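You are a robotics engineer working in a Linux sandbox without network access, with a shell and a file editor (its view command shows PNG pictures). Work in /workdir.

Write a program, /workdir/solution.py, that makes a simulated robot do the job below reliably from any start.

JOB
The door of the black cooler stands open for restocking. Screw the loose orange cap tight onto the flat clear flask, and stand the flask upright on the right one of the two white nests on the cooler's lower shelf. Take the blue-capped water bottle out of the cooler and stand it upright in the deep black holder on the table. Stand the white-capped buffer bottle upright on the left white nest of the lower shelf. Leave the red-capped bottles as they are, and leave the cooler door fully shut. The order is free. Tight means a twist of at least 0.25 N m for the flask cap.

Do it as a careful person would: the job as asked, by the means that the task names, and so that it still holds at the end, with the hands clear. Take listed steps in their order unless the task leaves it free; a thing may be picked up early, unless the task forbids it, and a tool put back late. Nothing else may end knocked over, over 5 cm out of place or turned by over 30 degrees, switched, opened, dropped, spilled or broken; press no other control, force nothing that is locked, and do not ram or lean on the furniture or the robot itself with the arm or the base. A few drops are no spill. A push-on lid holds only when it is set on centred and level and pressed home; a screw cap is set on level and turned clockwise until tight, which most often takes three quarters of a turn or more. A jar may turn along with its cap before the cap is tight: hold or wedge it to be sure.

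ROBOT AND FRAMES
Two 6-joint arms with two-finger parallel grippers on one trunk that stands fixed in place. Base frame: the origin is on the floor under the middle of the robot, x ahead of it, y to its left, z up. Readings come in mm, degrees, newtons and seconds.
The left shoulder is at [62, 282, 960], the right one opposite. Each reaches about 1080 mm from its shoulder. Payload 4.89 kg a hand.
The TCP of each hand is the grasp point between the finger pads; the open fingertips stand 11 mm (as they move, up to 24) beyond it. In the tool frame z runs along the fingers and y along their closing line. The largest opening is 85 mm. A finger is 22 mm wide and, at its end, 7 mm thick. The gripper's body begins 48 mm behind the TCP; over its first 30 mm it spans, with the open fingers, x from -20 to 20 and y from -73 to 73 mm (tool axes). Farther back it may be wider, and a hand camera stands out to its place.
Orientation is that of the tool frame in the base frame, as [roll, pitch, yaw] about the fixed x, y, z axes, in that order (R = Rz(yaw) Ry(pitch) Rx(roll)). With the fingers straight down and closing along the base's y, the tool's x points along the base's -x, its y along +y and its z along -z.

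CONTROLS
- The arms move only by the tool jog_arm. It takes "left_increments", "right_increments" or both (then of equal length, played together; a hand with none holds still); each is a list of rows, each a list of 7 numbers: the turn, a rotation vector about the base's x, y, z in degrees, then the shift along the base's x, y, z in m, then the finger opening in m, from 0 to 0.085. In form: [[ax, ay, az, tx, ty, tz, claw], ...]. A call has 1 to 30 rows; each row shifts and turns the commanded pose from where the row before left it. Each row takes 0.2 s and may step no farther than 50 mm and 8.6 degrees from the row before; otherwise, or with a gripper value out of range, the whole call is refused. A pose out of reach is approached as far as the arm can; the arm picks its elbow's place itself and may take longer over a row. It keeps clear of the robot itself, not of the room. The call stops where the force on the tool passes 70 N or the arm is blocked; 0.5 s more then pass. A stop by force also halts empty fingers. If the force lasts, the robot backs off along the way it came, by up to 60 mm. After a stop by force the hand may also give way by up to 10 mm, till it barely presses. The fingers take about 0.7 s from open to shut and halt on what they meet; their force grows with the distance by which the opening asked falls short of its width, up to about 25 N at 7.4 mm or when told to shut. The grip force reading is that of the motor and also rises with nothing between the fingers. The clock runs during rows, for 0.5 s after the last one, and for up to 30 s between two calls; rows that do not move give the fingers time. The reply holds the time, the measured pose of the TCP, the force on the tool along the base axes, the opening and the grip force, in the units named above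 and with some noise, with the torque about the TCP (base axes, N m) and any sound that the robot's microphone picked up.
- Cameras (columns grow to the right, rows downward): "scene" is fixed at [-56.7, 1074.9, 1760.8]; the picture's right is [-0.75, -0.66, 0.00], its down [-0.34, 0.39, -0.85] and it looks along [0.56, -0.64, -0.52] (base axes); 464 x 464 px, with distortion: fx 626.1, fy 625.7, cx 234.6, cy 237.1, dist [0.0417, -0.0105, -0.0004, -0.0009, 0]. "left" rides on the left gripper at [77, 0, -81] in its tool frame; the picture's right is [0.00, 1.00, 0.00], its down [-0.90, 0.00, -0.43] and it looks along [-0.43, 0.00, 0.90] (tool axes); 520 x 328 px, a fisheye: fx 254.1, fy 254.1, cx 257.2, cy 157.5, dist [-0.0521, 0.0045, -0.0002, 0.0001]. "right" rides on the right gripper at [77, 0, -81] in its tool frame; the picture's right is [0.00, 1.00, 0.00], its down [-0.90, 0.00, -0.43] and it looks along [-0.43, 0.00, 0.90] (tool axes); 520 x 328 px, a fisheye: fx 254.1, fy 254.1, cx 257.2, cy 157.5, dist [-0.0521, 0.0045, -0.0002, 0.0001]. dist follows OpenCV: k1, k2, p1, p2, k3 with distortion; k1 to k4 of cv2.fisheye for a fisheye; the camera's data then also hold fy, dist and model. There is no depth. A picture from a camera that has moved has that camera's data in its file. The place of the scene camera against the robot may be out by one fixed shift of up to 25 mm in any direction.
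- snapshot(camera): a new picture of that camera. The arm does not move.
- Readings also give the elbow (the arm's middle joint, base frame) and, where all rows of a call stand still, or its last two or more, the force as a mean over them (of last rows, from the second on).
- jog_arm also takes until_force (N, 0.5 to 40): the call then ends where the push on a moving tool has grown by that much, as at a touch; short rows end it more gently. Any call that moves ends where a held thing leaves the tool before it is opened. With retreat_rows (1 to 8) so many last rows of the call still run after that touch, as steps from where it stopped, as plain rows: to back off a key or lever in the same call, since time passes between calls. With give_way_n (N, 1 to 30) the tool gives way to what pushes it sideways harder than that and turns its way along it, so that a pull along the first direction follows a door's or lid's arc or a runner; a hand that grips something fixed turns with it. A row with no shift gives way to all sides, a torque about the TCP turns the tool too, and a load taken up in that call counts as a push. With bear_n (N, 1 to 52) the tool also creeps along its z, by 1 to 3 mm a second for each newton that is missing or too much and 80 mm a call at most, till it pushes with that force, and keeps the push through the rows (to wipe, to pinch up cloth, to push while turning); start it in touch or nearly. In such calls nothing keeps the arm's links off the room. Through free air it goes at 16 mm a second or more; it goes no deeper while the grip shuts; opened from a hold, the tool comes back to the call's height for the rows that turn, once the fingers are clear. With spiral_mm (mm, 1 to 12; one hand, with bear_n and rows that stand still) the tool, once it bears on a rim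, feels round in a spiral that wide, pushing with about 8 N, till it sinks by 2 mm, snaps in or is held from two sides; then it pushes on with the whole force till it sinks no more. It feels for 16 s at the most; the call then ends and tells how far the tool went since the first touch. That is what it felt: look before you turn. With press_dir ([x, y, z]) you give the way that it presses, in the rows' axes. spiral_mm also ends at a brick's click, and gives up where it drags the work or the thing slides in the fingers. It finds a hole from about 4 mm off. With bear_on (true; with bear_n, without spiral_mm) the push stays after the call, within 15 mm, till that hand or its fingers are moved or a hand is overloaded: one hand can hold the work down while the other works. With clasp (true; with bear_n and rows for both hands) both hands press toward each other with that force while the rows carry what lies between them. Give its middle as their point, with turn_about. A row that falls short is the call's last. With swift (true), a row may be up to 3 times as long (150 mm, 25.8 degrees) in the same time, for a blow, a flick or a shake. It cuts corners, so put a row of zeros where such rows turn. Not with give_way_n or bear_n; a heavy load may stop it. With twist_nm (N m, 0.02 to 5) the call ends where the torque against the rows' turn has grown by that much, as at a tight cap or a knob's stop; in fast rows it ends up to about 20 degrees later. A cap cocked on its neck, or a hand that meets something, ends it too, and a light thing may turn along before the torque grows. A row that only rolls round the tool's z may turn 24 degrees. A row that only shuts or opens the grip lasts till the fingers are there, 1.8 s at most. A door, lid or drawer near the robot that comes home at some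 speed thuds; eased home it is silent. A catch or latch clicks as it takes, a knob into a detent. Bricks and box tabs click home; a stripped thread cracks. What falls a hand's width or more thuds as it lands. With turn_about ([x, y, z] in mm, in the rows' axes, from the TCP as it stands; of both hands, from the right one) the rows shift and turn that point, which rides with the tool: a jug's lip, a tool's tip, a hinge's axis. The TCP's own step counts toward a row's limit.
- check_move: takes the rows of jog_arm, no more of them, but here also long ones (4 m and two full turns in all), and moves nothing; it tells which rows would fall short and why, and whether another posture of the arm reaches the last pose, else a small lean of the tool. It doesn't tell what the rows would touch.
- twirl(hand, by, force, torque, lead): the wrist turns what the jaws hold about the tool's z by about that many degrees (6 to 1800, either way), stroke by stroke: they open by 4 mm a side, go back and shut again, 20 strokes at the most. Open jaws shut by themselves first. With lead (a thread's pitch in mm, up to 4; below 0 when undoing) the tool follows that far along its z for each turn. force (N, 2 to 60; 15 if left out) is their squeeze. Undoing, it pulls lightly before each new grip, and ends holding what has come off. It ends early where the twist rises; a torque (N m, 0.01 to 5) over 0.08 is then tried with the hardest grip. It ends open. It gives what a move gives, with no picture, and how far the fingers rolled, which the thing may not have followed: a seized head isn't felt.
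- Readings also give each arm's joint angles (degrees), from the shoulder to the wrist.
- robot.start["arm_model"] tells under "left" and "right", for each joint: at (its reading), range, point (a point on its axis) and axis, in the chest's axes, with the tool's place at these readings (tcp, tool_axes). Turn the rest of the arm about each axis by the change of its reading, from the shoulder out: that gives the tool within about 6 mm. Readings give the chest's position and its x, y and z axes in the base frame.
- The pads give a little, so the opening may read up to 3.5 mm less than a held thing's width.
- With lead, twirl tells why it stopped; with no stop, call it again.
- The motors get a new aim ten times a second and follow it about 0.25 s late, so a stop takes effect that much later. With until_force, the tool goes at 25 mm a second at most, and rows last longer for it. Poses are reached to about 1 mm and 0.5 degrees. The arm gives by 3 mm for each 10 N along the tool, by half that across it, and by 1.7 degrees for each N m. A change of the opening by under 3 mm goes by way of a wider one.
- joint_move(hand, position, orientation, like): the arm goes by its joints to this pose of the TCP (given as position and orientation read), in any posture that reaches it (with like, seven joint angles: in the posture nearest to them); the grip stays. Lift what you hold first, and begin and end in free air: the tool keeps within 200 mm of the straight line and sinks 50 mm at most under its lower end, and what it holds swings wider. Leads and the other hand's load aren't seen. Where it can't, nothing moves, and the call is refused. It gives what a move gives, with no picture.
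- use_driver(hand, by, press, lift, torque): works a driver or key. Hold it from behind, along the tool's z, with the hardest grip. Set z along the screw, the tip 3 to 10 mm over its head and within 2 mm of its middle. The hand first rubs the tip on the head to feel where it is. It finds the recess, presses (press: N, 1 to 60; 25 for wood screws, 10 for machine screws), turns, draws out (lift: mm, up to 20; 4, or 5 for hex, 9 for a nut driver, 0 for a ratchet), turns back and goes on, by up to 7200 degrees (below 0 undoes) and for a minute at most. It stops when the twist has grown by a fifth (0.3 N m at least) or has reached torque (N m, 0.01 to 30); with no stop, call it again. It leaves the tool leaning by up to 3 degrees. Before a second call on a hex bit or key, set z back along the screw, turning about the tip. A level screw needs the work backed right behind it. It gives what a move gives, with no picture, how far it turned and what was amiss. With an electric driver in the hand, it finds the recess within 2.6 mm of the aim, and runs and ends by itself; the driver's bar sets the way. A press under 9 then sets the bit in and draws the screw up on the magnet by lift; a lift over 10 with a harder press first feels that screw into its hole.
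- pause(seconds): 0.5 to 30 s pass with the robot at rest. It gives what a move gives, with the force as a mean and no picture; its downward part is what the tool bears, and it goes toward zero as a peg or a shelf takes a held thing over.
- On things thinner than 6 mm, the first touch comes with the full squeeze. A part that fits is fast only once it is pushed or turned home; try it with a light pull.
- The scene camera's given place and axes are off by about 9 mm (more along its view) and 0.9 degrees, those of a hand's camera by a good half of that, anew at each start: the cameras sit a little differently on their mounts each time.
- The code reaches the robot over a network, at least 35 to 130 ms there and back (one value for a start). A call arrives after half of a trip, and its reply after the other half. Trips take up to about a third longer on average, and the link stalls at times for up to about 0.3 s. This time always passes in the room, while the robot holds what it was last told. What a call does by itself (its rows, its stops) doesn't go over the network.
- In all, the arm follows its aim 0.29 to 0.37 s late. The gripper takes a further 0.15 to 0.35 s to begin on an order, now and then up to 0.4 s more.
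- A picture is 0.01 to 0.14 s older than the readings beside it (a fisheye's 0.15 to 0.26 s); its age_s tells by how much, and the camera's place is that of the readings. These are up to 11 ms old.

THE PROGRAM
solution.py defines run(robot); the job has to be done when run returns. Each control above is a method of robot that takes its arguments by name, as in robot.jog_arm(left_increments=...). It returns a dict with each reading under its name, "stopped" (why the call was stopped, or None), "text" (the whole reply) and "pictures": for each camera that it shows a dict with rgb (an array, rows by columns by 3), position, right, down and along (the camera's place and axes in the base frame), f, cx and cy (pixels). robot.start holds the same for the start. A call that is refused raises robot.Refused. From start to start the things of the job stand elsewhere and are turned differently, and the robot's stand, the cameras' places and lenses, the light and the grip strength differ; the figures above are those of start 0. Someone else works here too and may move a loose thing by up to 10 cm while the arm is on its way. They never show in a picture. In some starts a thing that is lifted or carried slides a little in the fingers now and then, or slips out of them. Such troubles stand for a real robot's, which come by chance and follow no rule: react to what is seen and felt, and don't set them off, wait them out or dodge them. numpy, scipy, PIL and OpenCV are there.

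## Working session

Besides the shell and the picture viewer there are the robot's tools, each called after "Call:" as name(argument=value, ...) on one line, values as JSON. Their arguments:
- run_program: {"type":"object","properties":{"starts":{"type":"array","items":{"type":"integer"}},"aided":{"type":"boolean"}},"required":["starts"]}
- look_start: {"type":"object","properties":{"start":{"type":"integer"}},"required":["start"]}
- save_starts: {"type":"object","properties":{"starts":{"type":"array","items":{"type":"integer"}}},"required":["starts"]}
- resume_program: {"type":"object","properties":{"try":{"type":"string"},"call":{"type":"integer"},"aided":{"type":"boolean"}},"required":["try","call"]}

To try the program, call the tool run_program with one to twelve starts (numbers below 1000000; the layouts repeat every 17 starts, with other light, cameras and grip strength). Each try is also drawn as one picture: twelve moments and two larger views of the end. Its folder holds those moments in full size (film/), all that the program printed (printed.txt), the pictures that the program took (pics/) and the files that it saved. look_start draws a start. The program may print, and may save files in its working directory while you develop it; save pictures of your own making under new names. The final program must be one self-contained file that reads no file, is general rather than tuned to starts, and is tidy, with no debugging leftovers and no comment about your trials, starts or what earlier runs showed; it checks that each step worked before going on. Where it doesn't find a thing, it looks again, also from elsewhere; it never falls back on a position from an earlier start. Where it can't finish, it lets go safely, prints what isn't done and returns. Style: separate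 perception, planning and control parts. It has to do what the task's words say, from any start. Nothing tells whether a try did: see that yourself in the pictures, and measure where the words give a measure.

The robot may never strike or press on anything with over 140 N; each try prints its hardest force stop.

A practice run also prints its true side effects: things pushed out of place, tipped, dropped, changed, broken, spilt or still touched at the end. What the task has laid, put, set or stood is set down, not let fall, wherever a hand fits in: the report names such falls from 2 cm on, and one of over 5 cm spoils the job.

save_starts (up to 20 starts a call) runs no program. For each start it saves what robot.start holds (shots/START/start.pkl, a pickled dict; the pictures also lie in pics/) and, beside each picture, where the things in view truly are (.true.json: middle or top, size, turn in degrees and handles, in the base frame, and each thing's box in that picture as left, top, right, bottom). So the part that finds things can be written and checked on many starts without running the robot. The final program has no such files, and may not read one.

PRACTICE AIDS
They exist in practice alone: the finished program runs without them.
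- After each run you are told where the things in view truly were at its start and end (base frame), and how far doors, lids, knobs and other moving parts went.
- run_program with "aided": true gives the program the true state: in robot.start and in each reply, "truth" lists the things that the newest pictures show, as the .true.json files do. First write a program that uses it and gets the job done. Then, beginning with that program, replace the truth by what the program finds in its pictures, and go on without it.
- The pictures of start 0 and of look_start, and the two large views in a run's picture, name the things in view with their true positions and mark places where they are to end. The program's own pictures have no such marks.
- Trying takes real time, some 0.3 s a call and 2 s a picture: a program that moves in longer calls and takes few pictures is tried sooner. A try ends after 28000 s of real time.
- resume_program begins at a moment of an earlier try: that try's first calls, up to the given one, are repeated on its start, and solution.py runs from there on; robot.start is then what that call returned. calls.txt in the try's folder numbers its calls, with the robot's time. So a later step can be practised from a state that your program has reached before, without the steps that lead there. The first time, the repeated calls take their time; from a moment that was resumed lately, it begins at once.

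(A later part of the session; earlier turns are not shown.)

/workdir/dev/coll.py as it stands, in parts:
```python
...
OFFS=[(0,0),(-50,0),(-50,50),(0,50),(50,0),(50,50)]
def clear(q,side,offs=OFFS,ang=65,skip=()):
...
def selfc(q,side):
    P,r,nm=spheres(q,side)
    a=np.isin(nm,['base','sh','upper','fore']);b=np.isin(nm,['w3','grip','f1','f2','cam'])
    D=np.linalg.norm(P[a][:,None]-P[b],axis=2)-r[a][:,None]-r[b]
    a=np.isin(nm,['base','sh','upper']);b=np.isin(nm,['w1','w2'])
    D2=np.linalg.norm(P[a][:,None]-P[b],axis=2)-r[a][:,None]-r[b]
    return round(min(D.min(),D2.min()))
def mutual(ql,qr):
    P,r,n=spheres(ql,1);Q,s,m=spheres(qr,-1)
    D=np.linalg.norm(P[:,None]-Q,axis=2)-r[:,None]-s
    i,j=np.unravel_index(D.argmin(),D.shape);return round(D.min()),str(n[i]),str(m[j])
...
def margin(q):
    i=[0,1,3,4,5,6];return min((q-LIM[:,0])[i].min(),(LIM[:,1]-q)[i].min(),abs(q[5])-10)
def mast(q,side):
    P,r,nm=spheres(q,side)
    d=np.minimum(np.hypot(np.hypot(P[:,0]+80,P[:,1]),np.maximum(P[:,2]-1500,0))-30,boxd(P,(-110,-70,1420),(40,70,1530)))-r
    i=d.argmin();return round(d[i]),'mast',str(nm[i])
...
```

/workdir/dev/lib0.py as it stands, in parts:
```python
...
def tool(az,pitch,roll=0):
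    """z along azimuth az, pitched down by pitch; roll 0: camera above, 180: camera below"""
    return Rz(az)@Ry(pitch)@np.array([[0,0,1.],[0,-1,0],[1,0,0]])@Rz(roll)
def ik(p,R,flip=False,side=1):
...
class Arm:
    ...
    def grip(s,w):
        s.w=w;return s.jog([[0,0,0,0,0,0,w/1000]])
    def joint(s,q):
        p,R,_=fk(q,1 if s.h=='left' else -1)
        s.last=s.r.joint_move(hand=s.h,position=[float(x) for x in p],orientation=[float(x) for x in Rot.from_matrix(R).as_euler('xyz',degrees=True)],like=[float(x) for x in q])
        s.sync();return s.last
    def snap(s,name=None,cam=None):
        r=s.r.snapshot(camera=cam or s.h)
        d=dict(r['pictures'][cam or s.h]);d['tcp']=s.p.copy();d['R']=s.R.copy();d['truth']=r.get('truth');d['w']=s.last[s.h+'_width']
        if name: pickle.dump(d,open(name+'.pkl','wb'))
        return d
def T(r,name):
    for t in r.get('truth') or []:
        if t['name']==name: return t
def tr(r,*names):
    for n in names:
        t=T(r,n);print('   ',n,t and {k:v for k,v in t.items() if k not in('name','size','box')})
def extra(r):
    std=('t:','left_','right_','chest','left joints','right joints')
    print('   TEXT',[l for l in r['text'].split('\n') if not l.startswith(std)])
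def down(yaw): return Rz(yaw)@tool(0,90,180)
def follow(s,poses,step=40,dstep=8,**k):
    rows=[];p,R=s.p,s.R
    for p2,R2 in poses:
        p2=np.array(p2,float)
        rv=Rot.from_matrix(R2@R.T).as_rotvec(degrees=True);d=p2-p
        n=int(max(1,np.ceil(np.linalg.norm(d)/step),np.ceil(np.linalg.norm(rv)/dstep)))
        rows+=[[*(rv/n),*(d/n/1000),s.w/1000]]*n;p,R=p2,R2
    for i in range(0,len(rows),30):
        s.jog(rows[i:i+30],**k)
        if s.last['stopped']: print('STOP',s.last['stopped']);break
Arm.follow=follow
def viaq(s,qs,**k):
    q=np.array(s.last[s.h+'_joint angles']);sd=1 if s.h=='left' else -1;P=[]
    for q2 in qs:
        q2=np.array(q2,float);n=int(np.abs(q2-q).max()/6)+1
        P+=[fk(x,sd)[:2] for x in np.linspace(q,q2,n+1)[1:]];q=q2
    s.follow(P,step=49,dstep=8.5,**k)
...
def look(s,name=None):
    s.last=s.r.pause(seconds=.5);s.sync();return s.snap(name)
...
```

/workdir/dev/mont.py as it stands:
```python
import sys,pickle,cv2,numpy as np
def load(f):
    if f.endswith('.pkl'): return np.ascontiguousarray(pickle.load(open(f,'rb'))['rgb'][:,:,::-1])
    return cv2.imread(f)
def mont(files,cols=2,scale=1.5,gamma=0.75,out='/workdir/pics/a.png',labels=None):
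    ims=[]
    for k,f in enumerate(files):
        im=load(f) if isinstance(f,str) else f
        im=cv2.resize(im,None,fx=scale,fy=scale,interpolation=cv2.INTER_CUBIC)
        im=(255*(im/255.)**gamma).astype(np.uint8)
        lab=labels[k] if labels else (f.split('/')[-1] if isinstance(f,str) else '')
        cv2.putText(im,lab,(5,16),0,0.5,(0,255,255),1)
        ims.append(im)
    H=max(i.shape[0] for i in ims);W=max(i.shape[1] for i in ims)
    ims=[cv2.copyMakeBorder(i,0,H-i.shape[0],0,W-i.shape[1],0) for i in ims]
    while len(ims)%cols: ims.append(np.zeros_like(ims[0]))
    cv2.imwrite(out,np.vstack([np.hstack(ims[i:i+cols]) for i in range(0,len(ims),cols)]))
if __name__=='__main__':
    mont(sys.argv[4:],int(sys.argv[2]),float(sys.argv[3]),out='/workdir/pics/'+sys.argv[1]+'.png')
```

```bash
cd /workdir/dev; python3 - <<'EOF'
from coll import *
def push(ang,o,z=1270,u0=548):
    u=np.array([-np.sin(np.radians(ang)),np.cos(np.radians(ang)),0]);n=np.array([-u[1],u[0],0])
    R=tool(10+ang*.3,20,180);return np.array([666,-341,z])+[*o,0]+u0*u+2*n-24*R[:,2],R
q=ik((450,480,1200),tool(0,10),1)
for a in (46,44,43,42,41): print(a,mutual(q,ik(*push(a,(0,0)),0,-1)))
QR=[ik(*push(a,o),0,-1) for a in range(0,71,5) for o in [(-50,50),(0,50),(50,50)]]
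res=[]
for x in (600,700,800,900):
  for y in (400,480,560,620):
    for z in (1060,1150,1300):
      for az in (0,20,40):
        q=ik((x,y,z),tool(az,10),1)
        if q is None or margin(q)<10: continue
        res.append((min(mutual(q,r) for r in QR),clear(q,1),selfc(q,1),(x,y,z,az),np.round(q)))
res.sort(key=lambda r:-min(r[0][0],r[1][0]))
for r in res[:12]: print(r)
EOF
```

```text
46 (17, 'elbow', 'grip')
44 (7, 'elbow', 'grip')
43 (3, 'elbow', 'grip')
42 (0, 'elbow', 'grip')
41 (-1, 'elbow', 'grip')
((83, 'elbow', 'w3'), (74, 'inc', 'grip', (0, 0)), 66, (700, 620, 1060, 0), array([-44.,  14.,   0., 103.,  13., -47.,  -9.]))
((69, 'elbow', 'w3'), (74, 'inc', 'grip', (0, 0)), 65, (700, 620, 1150, 0), array([-44.,  10.,   0.,  94.,  -0., -47.,  -9.]))
((68, 'elbow', 'w3'), (74, 'inc', 'grip', (-50, 0)), 64, (600, 620, 1060, 0), array([-55.,   3.,   0., 116.,  11., -36., -14.]))
((66, 'elbow', 'w3'), (74, 'inc', 'grip', (0, 0)), 57, (700, 620, 1300, 0), array([-44.,   9.,   0.,  73., -22., -47.,  -9.]))
((57, 'elbow', 'w3'), (125, 'inc', 'fore', (-50, 0)), 67, (700, 560, 1060, 0), array([-38.,  10.,   0., 107.,  15., -53.,  -8.]))
((50, 'elbow', 'w3'), (74, 'inc', 'grip', (-50, 0)), 63, (600, 620, 1150, 0), array([-55.,  -2.,   0., 106.,  -3., -36., -14.]))
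((50, 'elbow', 'w3'), (92, 'inc', 'f1', (0, 0)), 73, (700, 620, 1060, 20), array([-34.,  11.,   0., 106.,  17., -76.,  -2.]))
((50, 'elbow', 'w3'), (53, 'inc', 'w1', (-50, 0)), 74, (800, 620, 1150, 20), array([-28.,  20.,   0.,  80.,   0., -83.,  -1.]))
((50, 'elbow', 'w3'), (53, 'inc', 'w1', (-50, 0)), 65, (800, 620, 1300, 20), array([-28.,  20.,   0.,  58., -22., -83.,  -1.]))
((48, 'elbow', 'w3'), (125, 'inc', 'fore', (-50, 0)), 67, (700, 560, 1150, 0), array([-38.,   6.,   0.,  98.,   1., -53.,  -8.]))
((47, 'elbow', 'w3'), (125, 'inc', 'fore', (-50, 0)), 59, (700, 560, 1300, 0), array([-38.,   5.,   0.,  77., -21., -53.,  -8.]))
((46, 'elbow', 'grip'), (53, 'inc', 'w1', (-50, 0)), 75, (800, 620, 1060, 20), array([-28.,  23.,   0.,  89.,  12., -83.,  -1.]))
```

```bash
cd /workdir/dev; cat ex2.py | head -30; R=../runs/003_start0; python3 mont.py a 2 1.2 $R/h.pkl $R/i.pkl $R/j.pkl $R/k.pkl; python3 - <<'EOF'
from coll import *
for p,az,pi in [((450,200,1250),-25,45),((480,150,1200),-20,30),((480,150,1250),-20,40),((500,100,1220),-15,30),((520,60,1200),-15,30),((480,250,1230),-35,30)]:
    q=ik(p,tool(az,pi),0);print(p,az,pi,np.round(q),clear(q,1),selfc(q,1),margin(q),mast(q,1))
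for p,y in [((374,291,1293),0),((620,480,1150),0),((780,520,1080),-90),((800,440,1080),90),((900,480,1080),-160),((900,480,1080),170)]:
    q=ik(p,down(y),0);print(p,y,np.round(q),clear(q,1,[(0,0)]),clear(q,1),selfc(q,1),margin(q))
for pi in (90,60,45,30): print(pi,np.round(ik((450,250,1250),tool(-20,pi,0),0)),np.round(ik((450,250,1250),tool(-20,pi,180),0)))
EOF
```

```text
def run(robot):
    L=Arm(robot,'left')
    L.go((700,430,1080),down(0));L.go((800,480,1050),down(0));r=robot.snapshot(camera='left')
    c=np.array(T(r,'flask cap')['centre']);f=np.array(T(r,'culture flask')['centre'])
    L.go((c[0],c[1],1020),down(90),w=50);L.go((c[0],c[1],850));L.go((c[0],c[1],827),step=10);L.show()
    L.grip(0);L.show();extra(L.last)
    L.go((c[0],c[1],1010));L.show();L.snap('held');tr(L.last,'flask cap')
    L.go((f[0],f[1],1000),down(170));robot.pause(seconds=.5);L.show();d=L.snap('above');tr(d,'flask cap')
    L.go((f[0],f[1],960),step=2,until_force=3);L.show();extra(L.last);d=L.snap('on');tr(d,'flask cap','culture flask')
    for i in range(11):
        L.jog([[0,0,-10,0,0,0,0]]*3,bear_n=15,twist_nm=0.4);L.show(i);extra(L.last);tr(L.last,'flask cap','culture flask')
        if L.last['stopped']: break
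    L.snap('end')
    L.grip(60);L.go(L.p+[0,0,50]);d=L.snap('end2');tr(d,'flask cap','culture flask')
(450, 200, 1250) -25 45 [  3. -31.   0. 117. 128.  75. 164.] (162, 'cl', 'f1', (-50, 50)) 73 10.731526742032287 (174, 'mast', 'elbow')
(480, 150, 1200) -20 30 [ 15. -22.   0. 130. 168.  86. 177.] (135, 'cl', 'f1', (-50, 0)) 76 -2.476872132405049 (187, 'mast', 'elbow')
(480, 150, 1250) -20 40 [ 15. -23.   0. 116. 143.  86. 177.] (136, 'cl', 'f1', (-50, 0)) 76 -2.0273709524524577 (192, 'mast', 'elbow')
(500, 100, 1220) -15 30 [  26.  -13.    0.  121.  167.  100. -174.] (126, 'cl', 'f1', (-50, 0)) 74 0.6154144131785699 (193, 'mast', 'elbow')
(520, 60, 1200) -15 30 [  30.   -5.    0.  117.  171.  103. -172.] (119, 'door', 'grip', (50, 50)) 73 2.7921872332744613 (175, 'mast', 'elbow')
(480, 250, 1230) -35 30 [-21. -36.   0. 129. 138.  44. 144.] (125, 'cl', 'f1', (-50, 50)) 65 31.144131285611934 (98, 'mast', 'elbow')
(374, 291, 1293) 0 [ -1. -19.   0.  83.  64.  90.  -1.] (288, 'cl', 'w3', (0, 0)) (232, 'cl', 'w3', (-50, 50)) 76 75.82716158514773
(620, 480, 1150) 0 [-20.   7.   0.  81.  88.  90. -20.] (176, 'inc', 'w1', (0, 0)) (127, 'cl', 'grip', (-50, 50)) 76 78.99153206341761
(780, 520, 1080) -90 [ -19.   32.    0.   58.   90.   90. -109.] (100, 'inc', 'w1', (0, 0)) (100, 'inc', 'w1', (0, 0)) 76 56.45728542620755
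(800, 440, 1080) 90 [-12.  34.   0.  55.  89.  90.  78.] (106, 'cl', 'cam', (0, 0)) (56, 'cl', 'cam', (-50, 50)) 76 52.98423563836676
(900, 480, 1080) -160 [ -13.   61.    0.    5.   66.   90. -173.] (128, 'inc', 'w1', (0, 0)) (127, 'cl', 'grip', (-50, 50)) 76 1.7586538237018772
(900, 480, 1080) 170 [-13.  61.   0.   5.  66.  90. 157.] (128, 'inc', 'w1', (0, 0)) (125, 'cl', 'grip', (50, 50)) 76 3.408063756183589
90 [  5. -10.   0.  83.  73.  90. 165.] [  5. -10.   0.  83.  73.  90. -15.]
60 [ -1. -28.   0. 107. 107.  80. 162.] [ -1. -28.   0. 107. 107.  80. -18.]
45 [ -6. -35.   0. 118. 125.  72. 161.] [ -6. -35.   0. 118. 125.  72. -19.]
30 [-11. -41.   0. 130. 145.  63. 163.] [-11. -41.   0. 130. 145.  63. -17.]
```

View /workdir/pics/a.png

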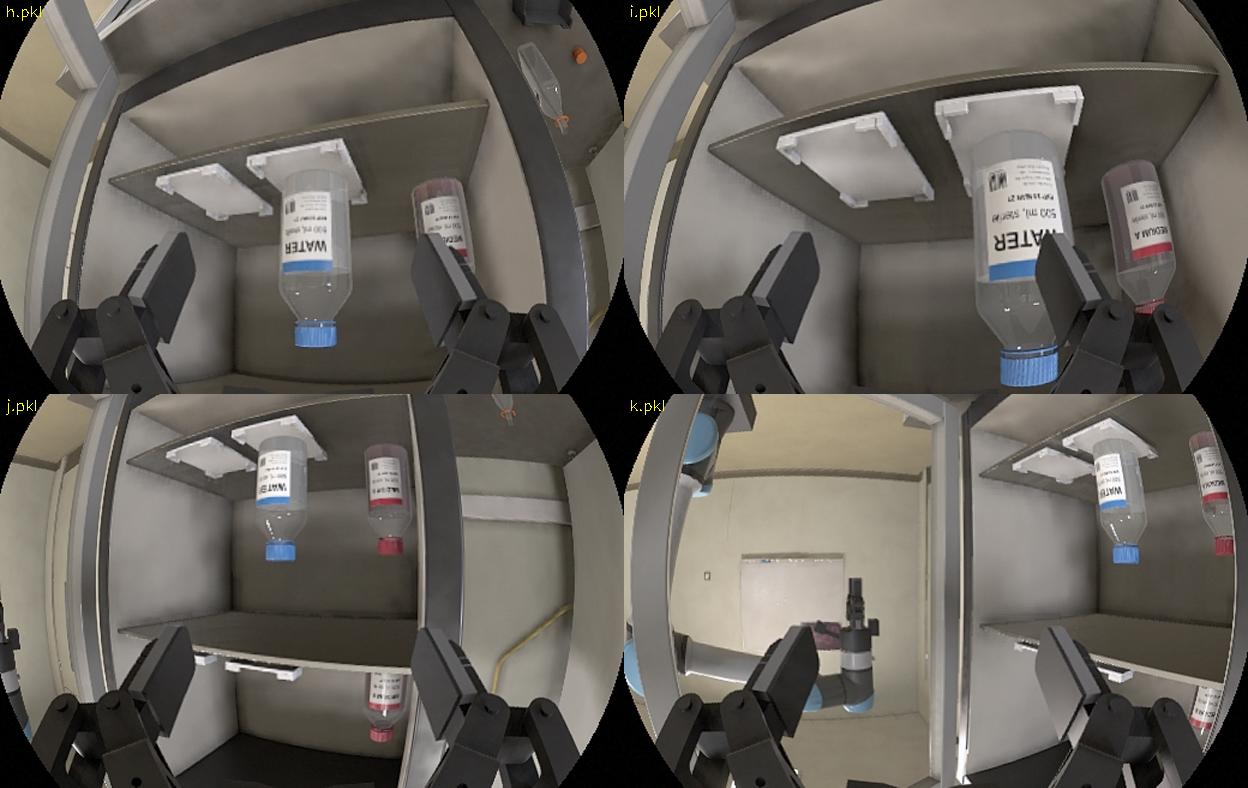

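```bash
cd /workdir/dev; cat > ex11.py <<'EOF'
SEEN={}
def note(a,tag=''):
    r=a.last;out=[]
    for t in r.get('truth') or []:
        n=t['name']
        if n in('cooler door','bottle cap','deep plate holder','medium bottle'): continue
        c=np.array(t.get('centre') or t.get('top'));rel=a.R.T@(c-a.p)
        if n in SEEN and np.abs(c-SEEN[n][0]).max()>2:
            if np.linalg.norm(rel)<110 and a.w==0: 
                if np.abs(rel-SEEN[n][1]).max()>2.5 or abs(t.get('tilt',0)-SEEN[n][2])>1: out.append(f'{n[:9]} rel {np.round(SEEN[n][1])}->{np.round(rel)} tilt {t.get("tilt")}')
            else: out.append(f'MOVED {n} {SEEN[n][0]}->{c} yaw {t["yaw"]} tilt {t.get("tilt")}')
        if a.h=='left': SEEN[n]=(c,rel,t.get('tilt',0))
    st=r['stopped']
    if st and 'as much as was asked' in st: st=None
    if 'out of reach' in r['text']: st='SHORT '+r['text'][r['text'].index('out of reach'):][:150]
    if out or st or tag: print(tag,'t',r['t'],a.h[0],np.round(a.p),'w',r[a.h+'_width'],r[a.h+'_finger_force'],*out,st or '')
_jog=Arm.jog
def jog(s,rows,**k):
    if len(rows)<29 and not k: rows=list(rows)+[[0,0,0,0,0,0,rows[-1][6]]]*2
    _jog(s,rows,**k);note(s);return s.last
Arm.jog=jog
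def go(s,p=None,R=None,w=None,**k):
    if w is not None: s.w=w
    s.follow([(s.p if p is None else p,s.R if R is None else R)],**k)
Arm.go=go
def C(d,n): return np.array(T(d,n).get('centre') or T(d,n).get('top'))
class Lost(Exception): pass
def run(robot):
    L=Arm(robot,'left');Rr=Arm(robot,'right')
    try: job(robot,L,Rr)
    except Lost:
        extra(L.last);L.look('lost');note(L,'lost');print({k:v[0] for k,v in SEEN.items()})
def job(robot,L,Rr):
    S=robot.start;note(L)
    def held(tag):
        note(L,tag)
        if L.last['left_width']<15: raise Lost()
    L.go((520,130,1250),tool(-20,62,180));d=L.snap('n0');N=C(d,'lower left cooler nest');off=N-[800,0,1015]
    L.go(off+(620,-20,1230),tool(-10,70,180));L.snap('n1');L.go(off+(560,200,1230),tool(-10,80,180))
    L.go(off+(640,480,1150),down(0));L.snap('s0');L.go(off+(760,520,1090),down(-80));L.snap('s1');L.go(off+(790,480,1080),down(0));L.snap('s2');L.go(off+(770,460,1090),down(90));d=L.snap('s3');note(L)
    c=C(d,'flask cap')
    for k in range(3):
        f=SEEN['culture flask'][0];yaw=np.degrees(np.arctan2(*(f-c)[1::-1]))
        L.viaq([ik((c[0],c[1],1030),down(yaw))]);L.go((c[0],c[1],900),w=50);d=L.snap('cap');c2=C(d,'flask cap')
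        if np.abs(c2-c).max()<=1: break
        L.go((c[0],c[1],1030));c=c2
    L.go((c[0],c[1],826),step=15)
    L.grip(0);held('capgrip')
    for z in (850,900,1020): L.go((c[0],c[1],z));held('')
    for k in range(4):
        f=SEEN['culture flask'][0];L.go((f[0],f[1],1020));d=L.snap();F=T(d,'culture flask');f=C(d,'culture flask');yaw=(F['yaw']+90+165)%180-165
        R=down(yaw);L.viaq([ik((f[0],f[1],1010),R)]);d=L.snap('above');held('')
        if np.abs(C(d,'culture flask')-f).max()>1: continue
        cb=L.R.T@(C(d,'flask cap')-L.p)+[0,0,8.5];s=R[:,1];top=np.array([f[0],f[1],956.])
        def pose(a,ds,dz):
            Rt=Rot.from_rotvec(np.cross([0,0,1],s)*a,degrees=True).as_matrix()@R
            return top+ds*s+[0,0,dz]-Rt@cb,Rt
        L.follow([pose(14,4,12)]);L.snap('tilted');L.follow([pose(14,4,-6)],step=2,until_force=2)
        dz=L.p[2]-pose(14,4,0)[0][2]
        L.follow([pose(14,4,dz+1),pose(14,-3.5,dz+1),pose(10,-3.5,dz-1.5),pose(0,-3,dz-1),pose(0,0,dz-2)],step=1.5,dstep=3)
        L.follow([pose(0,0,-20)],step=2,until_force=3);e=L.p[2]-pose(0,0,0)[0][2];held(f'hook {dz:.1f} {e:.1f}')
        if e<-8: break
        L.go(L.p+[0,0,30])
    L.grip(45);L.viaq([ik((f[0],f[1],965),down(30))]);L.snap('seated');L.grip(0)
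    L.jog([[0,0,-12,0,0,0,0]]*16,bear_n=8,twist_nm=0.2);held('turned')
    y0=(T(L.last,'culture flask')['yaw']+150)%180-150
    L.grip(45);L.viaq([ik((f[0],f[1],962),down(y0))]);L.snap('regrasp');L.grip(0);held('regrasp')
    L.go(L.p+[0,0,30]);held('')
    M=np.array([-340,180,1020.]);H=tool(80,0,180)
    Rr.go((300,-450,1230));Rr.viaq([[-10,-48,0,108,60,90,-10],[138,-48,0,108,60,90,0],[138,0,0,110,170,120,0]])
    Rr.w=75;Rr.viaq([ik(M-90*H[:,2],H,0,-1)])
    z=1117
    L.go((f[0],f[1],1160));held('');L.viaq([ik((650,430,1170),down(0))]);held('');L.snap('carried')
    for p,R in [((500,430,1170),down(0)),((270,290,1200),down(0))]: L.go(p,R);held('')
    L.viaq([[0,-44,0,114,70,90,0],[145,-44,0,114,70,90,0]]);held('')
    L.viaq([ik((M[0],M[1]+60,z+15),down(-100))]);L.go((M[0],M[1],z),down(-100));held('meet');L.snap('meet');Rr.snap('r1')
    Rr.go(M-6*H[:,2],H,step=20);Rr.grip(0);note(Rr,'rgrip');out=[]
    for i in range(30):
        L.jog([[0,0,-4,0,0,0,0]]*2+[[0]*7]*2,twist_nm=0.6);out.append(L.last['left_ft_torque'][2])
        if out[-1]>0.36 or L.last['stopped']: break
    r=robot.pause(seconds=1);print('tight',out,r['left_ft_torque'],r['right_ft_torque'],r['left_joint angles'][6],L.last['stopped'])
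    L.grip(45);L.go((M[0],M[1],z),down(-100));L.grip(0);held('');Rr.grip(75);Rr.go(M-90*H[:,2],H);Rr.viaq([[138,0,0,110,170,120,0]])
    L.go((M[0],M[1]+60,z+15));L.viaq([[145,-44,0,114,70,90,0],[0,-44,0,114,70,90,0]]);held('')
    for p,R in [((270,290,1200),down(0)),((500,430,1170),down(0)),((f[0],f[1],1170),down(0)),((f[0],f[1],985),down(0))]: L.go(p,R);held('')
    L.snap('back');L.go((f[0],f[1],945),step=3,until_force=3);held('fdown');L.grip(85);L.go((f[0],f[1],1100));d=L.snap('fset');tr(d,'culture flask','flask cap')
    Rr.viaq([[138,-48,0,108,60,90,0]])
    L.go((400,400,1250),down(0))
    for q in ([-30,-35,0,115,40,25,0],[-30,-35,0,115,15,-25,0],ik((480,330,1200),tool(0,25),1)):
        L.joint(q)
    def carry(name,R,h,dest,R2,via1,via2,lift,drop):
        fl='flask' in name;sh=np.array([1,1,0])*(12 if fl else 2)
        for k in range(3):
            b=SEEN[name][0];foot=b[2]-(78 if fl else 88);g=np.array([b[0],b[1],foot+h])-sh*R[:,2]
            back=g-110*R[:,2]
            if k==0: L.follow(via1+[(back+[0,0,min(lift,130)],R)]);L.snap(name[:3]+'high')
            L.go(back,R);d=L.snap(name[:3]);note(L)
            if np.abs(C(d,name)-b).max()<=1: break
        L.go(g,R,step=20);L.snap(name[:3]+'open');L.grip(0);held('grip '+name)
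        for i,(p,Rm) in enumerate([(g+[0,0,25],R),(g+[0,0,lift],R)]+via2):
            L.go(p,Rm,step=30);held('')
        d=L.snap(name[:3]+'mid');D=C(d,dest) if T(d,dest) else SEEN[dest][0];D=D+[0,0,h]-sh*R2[:,2]
        L.go(D+[0,0,drop]-(170 if 'nest' in dest else 0)*R2[:,2]*[1,1,0],R2,step=30);held('');L.go(D+[0,0,drop],R2,step=30);held('')
        d=L.snap(name[:3]+'held');note(L)
        if T(d,dest): D=C(d,dest)+[0,0,h]-sh*R2[:,2];L.go(D+[0,0,drop],R2)
        L.go(D+[0,0,25]);L.go(D-[0,0,15],step=3,until_force=3);held('down');L.grip(85);L.go(L.p-(170 if 'nest' in dest else 70)*R2[:,2]*[1,1,0],step=25);d=L.snap(name[:3]+'set');tr(d,name,dest)
        if 'nest' not in dest: L.go(L.p+[0,0,200])
    R=tool(-10,10);R0=tool(0,10)
    carry('culture flask',tool(0,15),85,'lower right cooler nest',tool(-15,15),[],[(off+[600,380,1130],tool(0,15)),(off+[570,100,1140],tool(-15,15))],220,30)
    L.go(off+[600,40,1130],R)
    carry('sterile water bottle',R,100,'deep plate holder seat',R0,[],[(off+[600,40,1140],R),(off+[570,150,1140],R),(off+[570,350,1140],R0)],25,90)
    carry('buffer bottle',tool(3,10),100,'lower left cooler nest',R,[],[(off+[570,450,1140],R0),(off+[570,150,1140],R)],220,30)
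    L.follow([(off+[560,100,1150],R),(off+[560,400,1150],R0),(off+[680,570,1130],R0)])
    def push(ang):
        u=np.array([-np.sin(np.radians(ang)),np.cos(np.radians(ang)),0]);n=np.array([-u[1],u[0],0])
        R=tool(10+ang*.3,20,180);return np.array([666,-341,1270])+off+548*u+2*n-24*R[:,2],R
    q=ik(*push(71),0,-1)
    Rr.w=0;Rr.viaq([[q[0],-48,0,108,60,90,0],q]);Rr.snap('door0')
    for a in ([70,68,66,63,60],[55,50,45,40,35],[30,25,20,15,10,8],[7,6,5]):
        Rr.follow([push(x) for x in a],step=15);print(a[-1],Rr.p-push(a[-1])[0],Rr.last['right_ft_force'],T(Rr.last,'cooler door') and T(Rr.last,'cooler door')['now'])
    Rr.follow([push(x) for x in (3,1,-1,-2)],step=3,until_force=12);print(Rr.p-push(0)[0],Rr.last['right_ft_force'],T(Rr.last,'cooler door') and T(Rr.last,'cooler door')['now']);extra(Rr.last)
    Rr.go(Rr.p-[100,0,0]);Rr.snap('shut')
EOF
python3 - <<'EOF'
from coll import *
print([ (clear(ik((520,130,1250),tool(-20,62,180)),1))]+[clear(ik(np.array([*o,0])+p,R),1,[o]) for o in OFFS for p,R in [((620,-20,1230),tool(-10,70,180)),((760,520,1090),down(-80)),((770,460,1090),down(90))]])
EOF
cd ..; sed -i "s/print('STOP',s.last\['stopped'\]);break/break/" dev/lib0.py; cat dev/lib0.py dev/ex11.py > solution.py
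```

```text
[(98, 'cl', 'f2', (-50, 0)), (87, 's2', 'grip', (0, 0)), (102, 'inc', 'w1', (0, 0)), (126, 'cl', 'cam', (0, 0)), (87, 's2', 'grip', (-50, 0)), (105, 'inc', 'w1', (-50, 0)), (126, 'cl', 'cam', (-50, 0)), (87, 's2', 'grip', (-50, 50)), (116, 'inc', 'w1', (-50, 50)), (126, 'cl', 'cam', (-50, 50)), (87, 's2', 'grip', (0, 50)), (111, 'inc', 'w1', (0, 50)), (126, 'cl', 'cam', (0, 50)), (87, 's2', 'grip', (50, 0)), (99, 'inc', 'w1', (50, 0)), (126, 'cl', 'cam', (50, 0)), (87, 's2', 'grip', (50, 50)), (108, 'inc', 'w1', (50, 50)), (126, 'cl', 'cam', (50, 50))]
```

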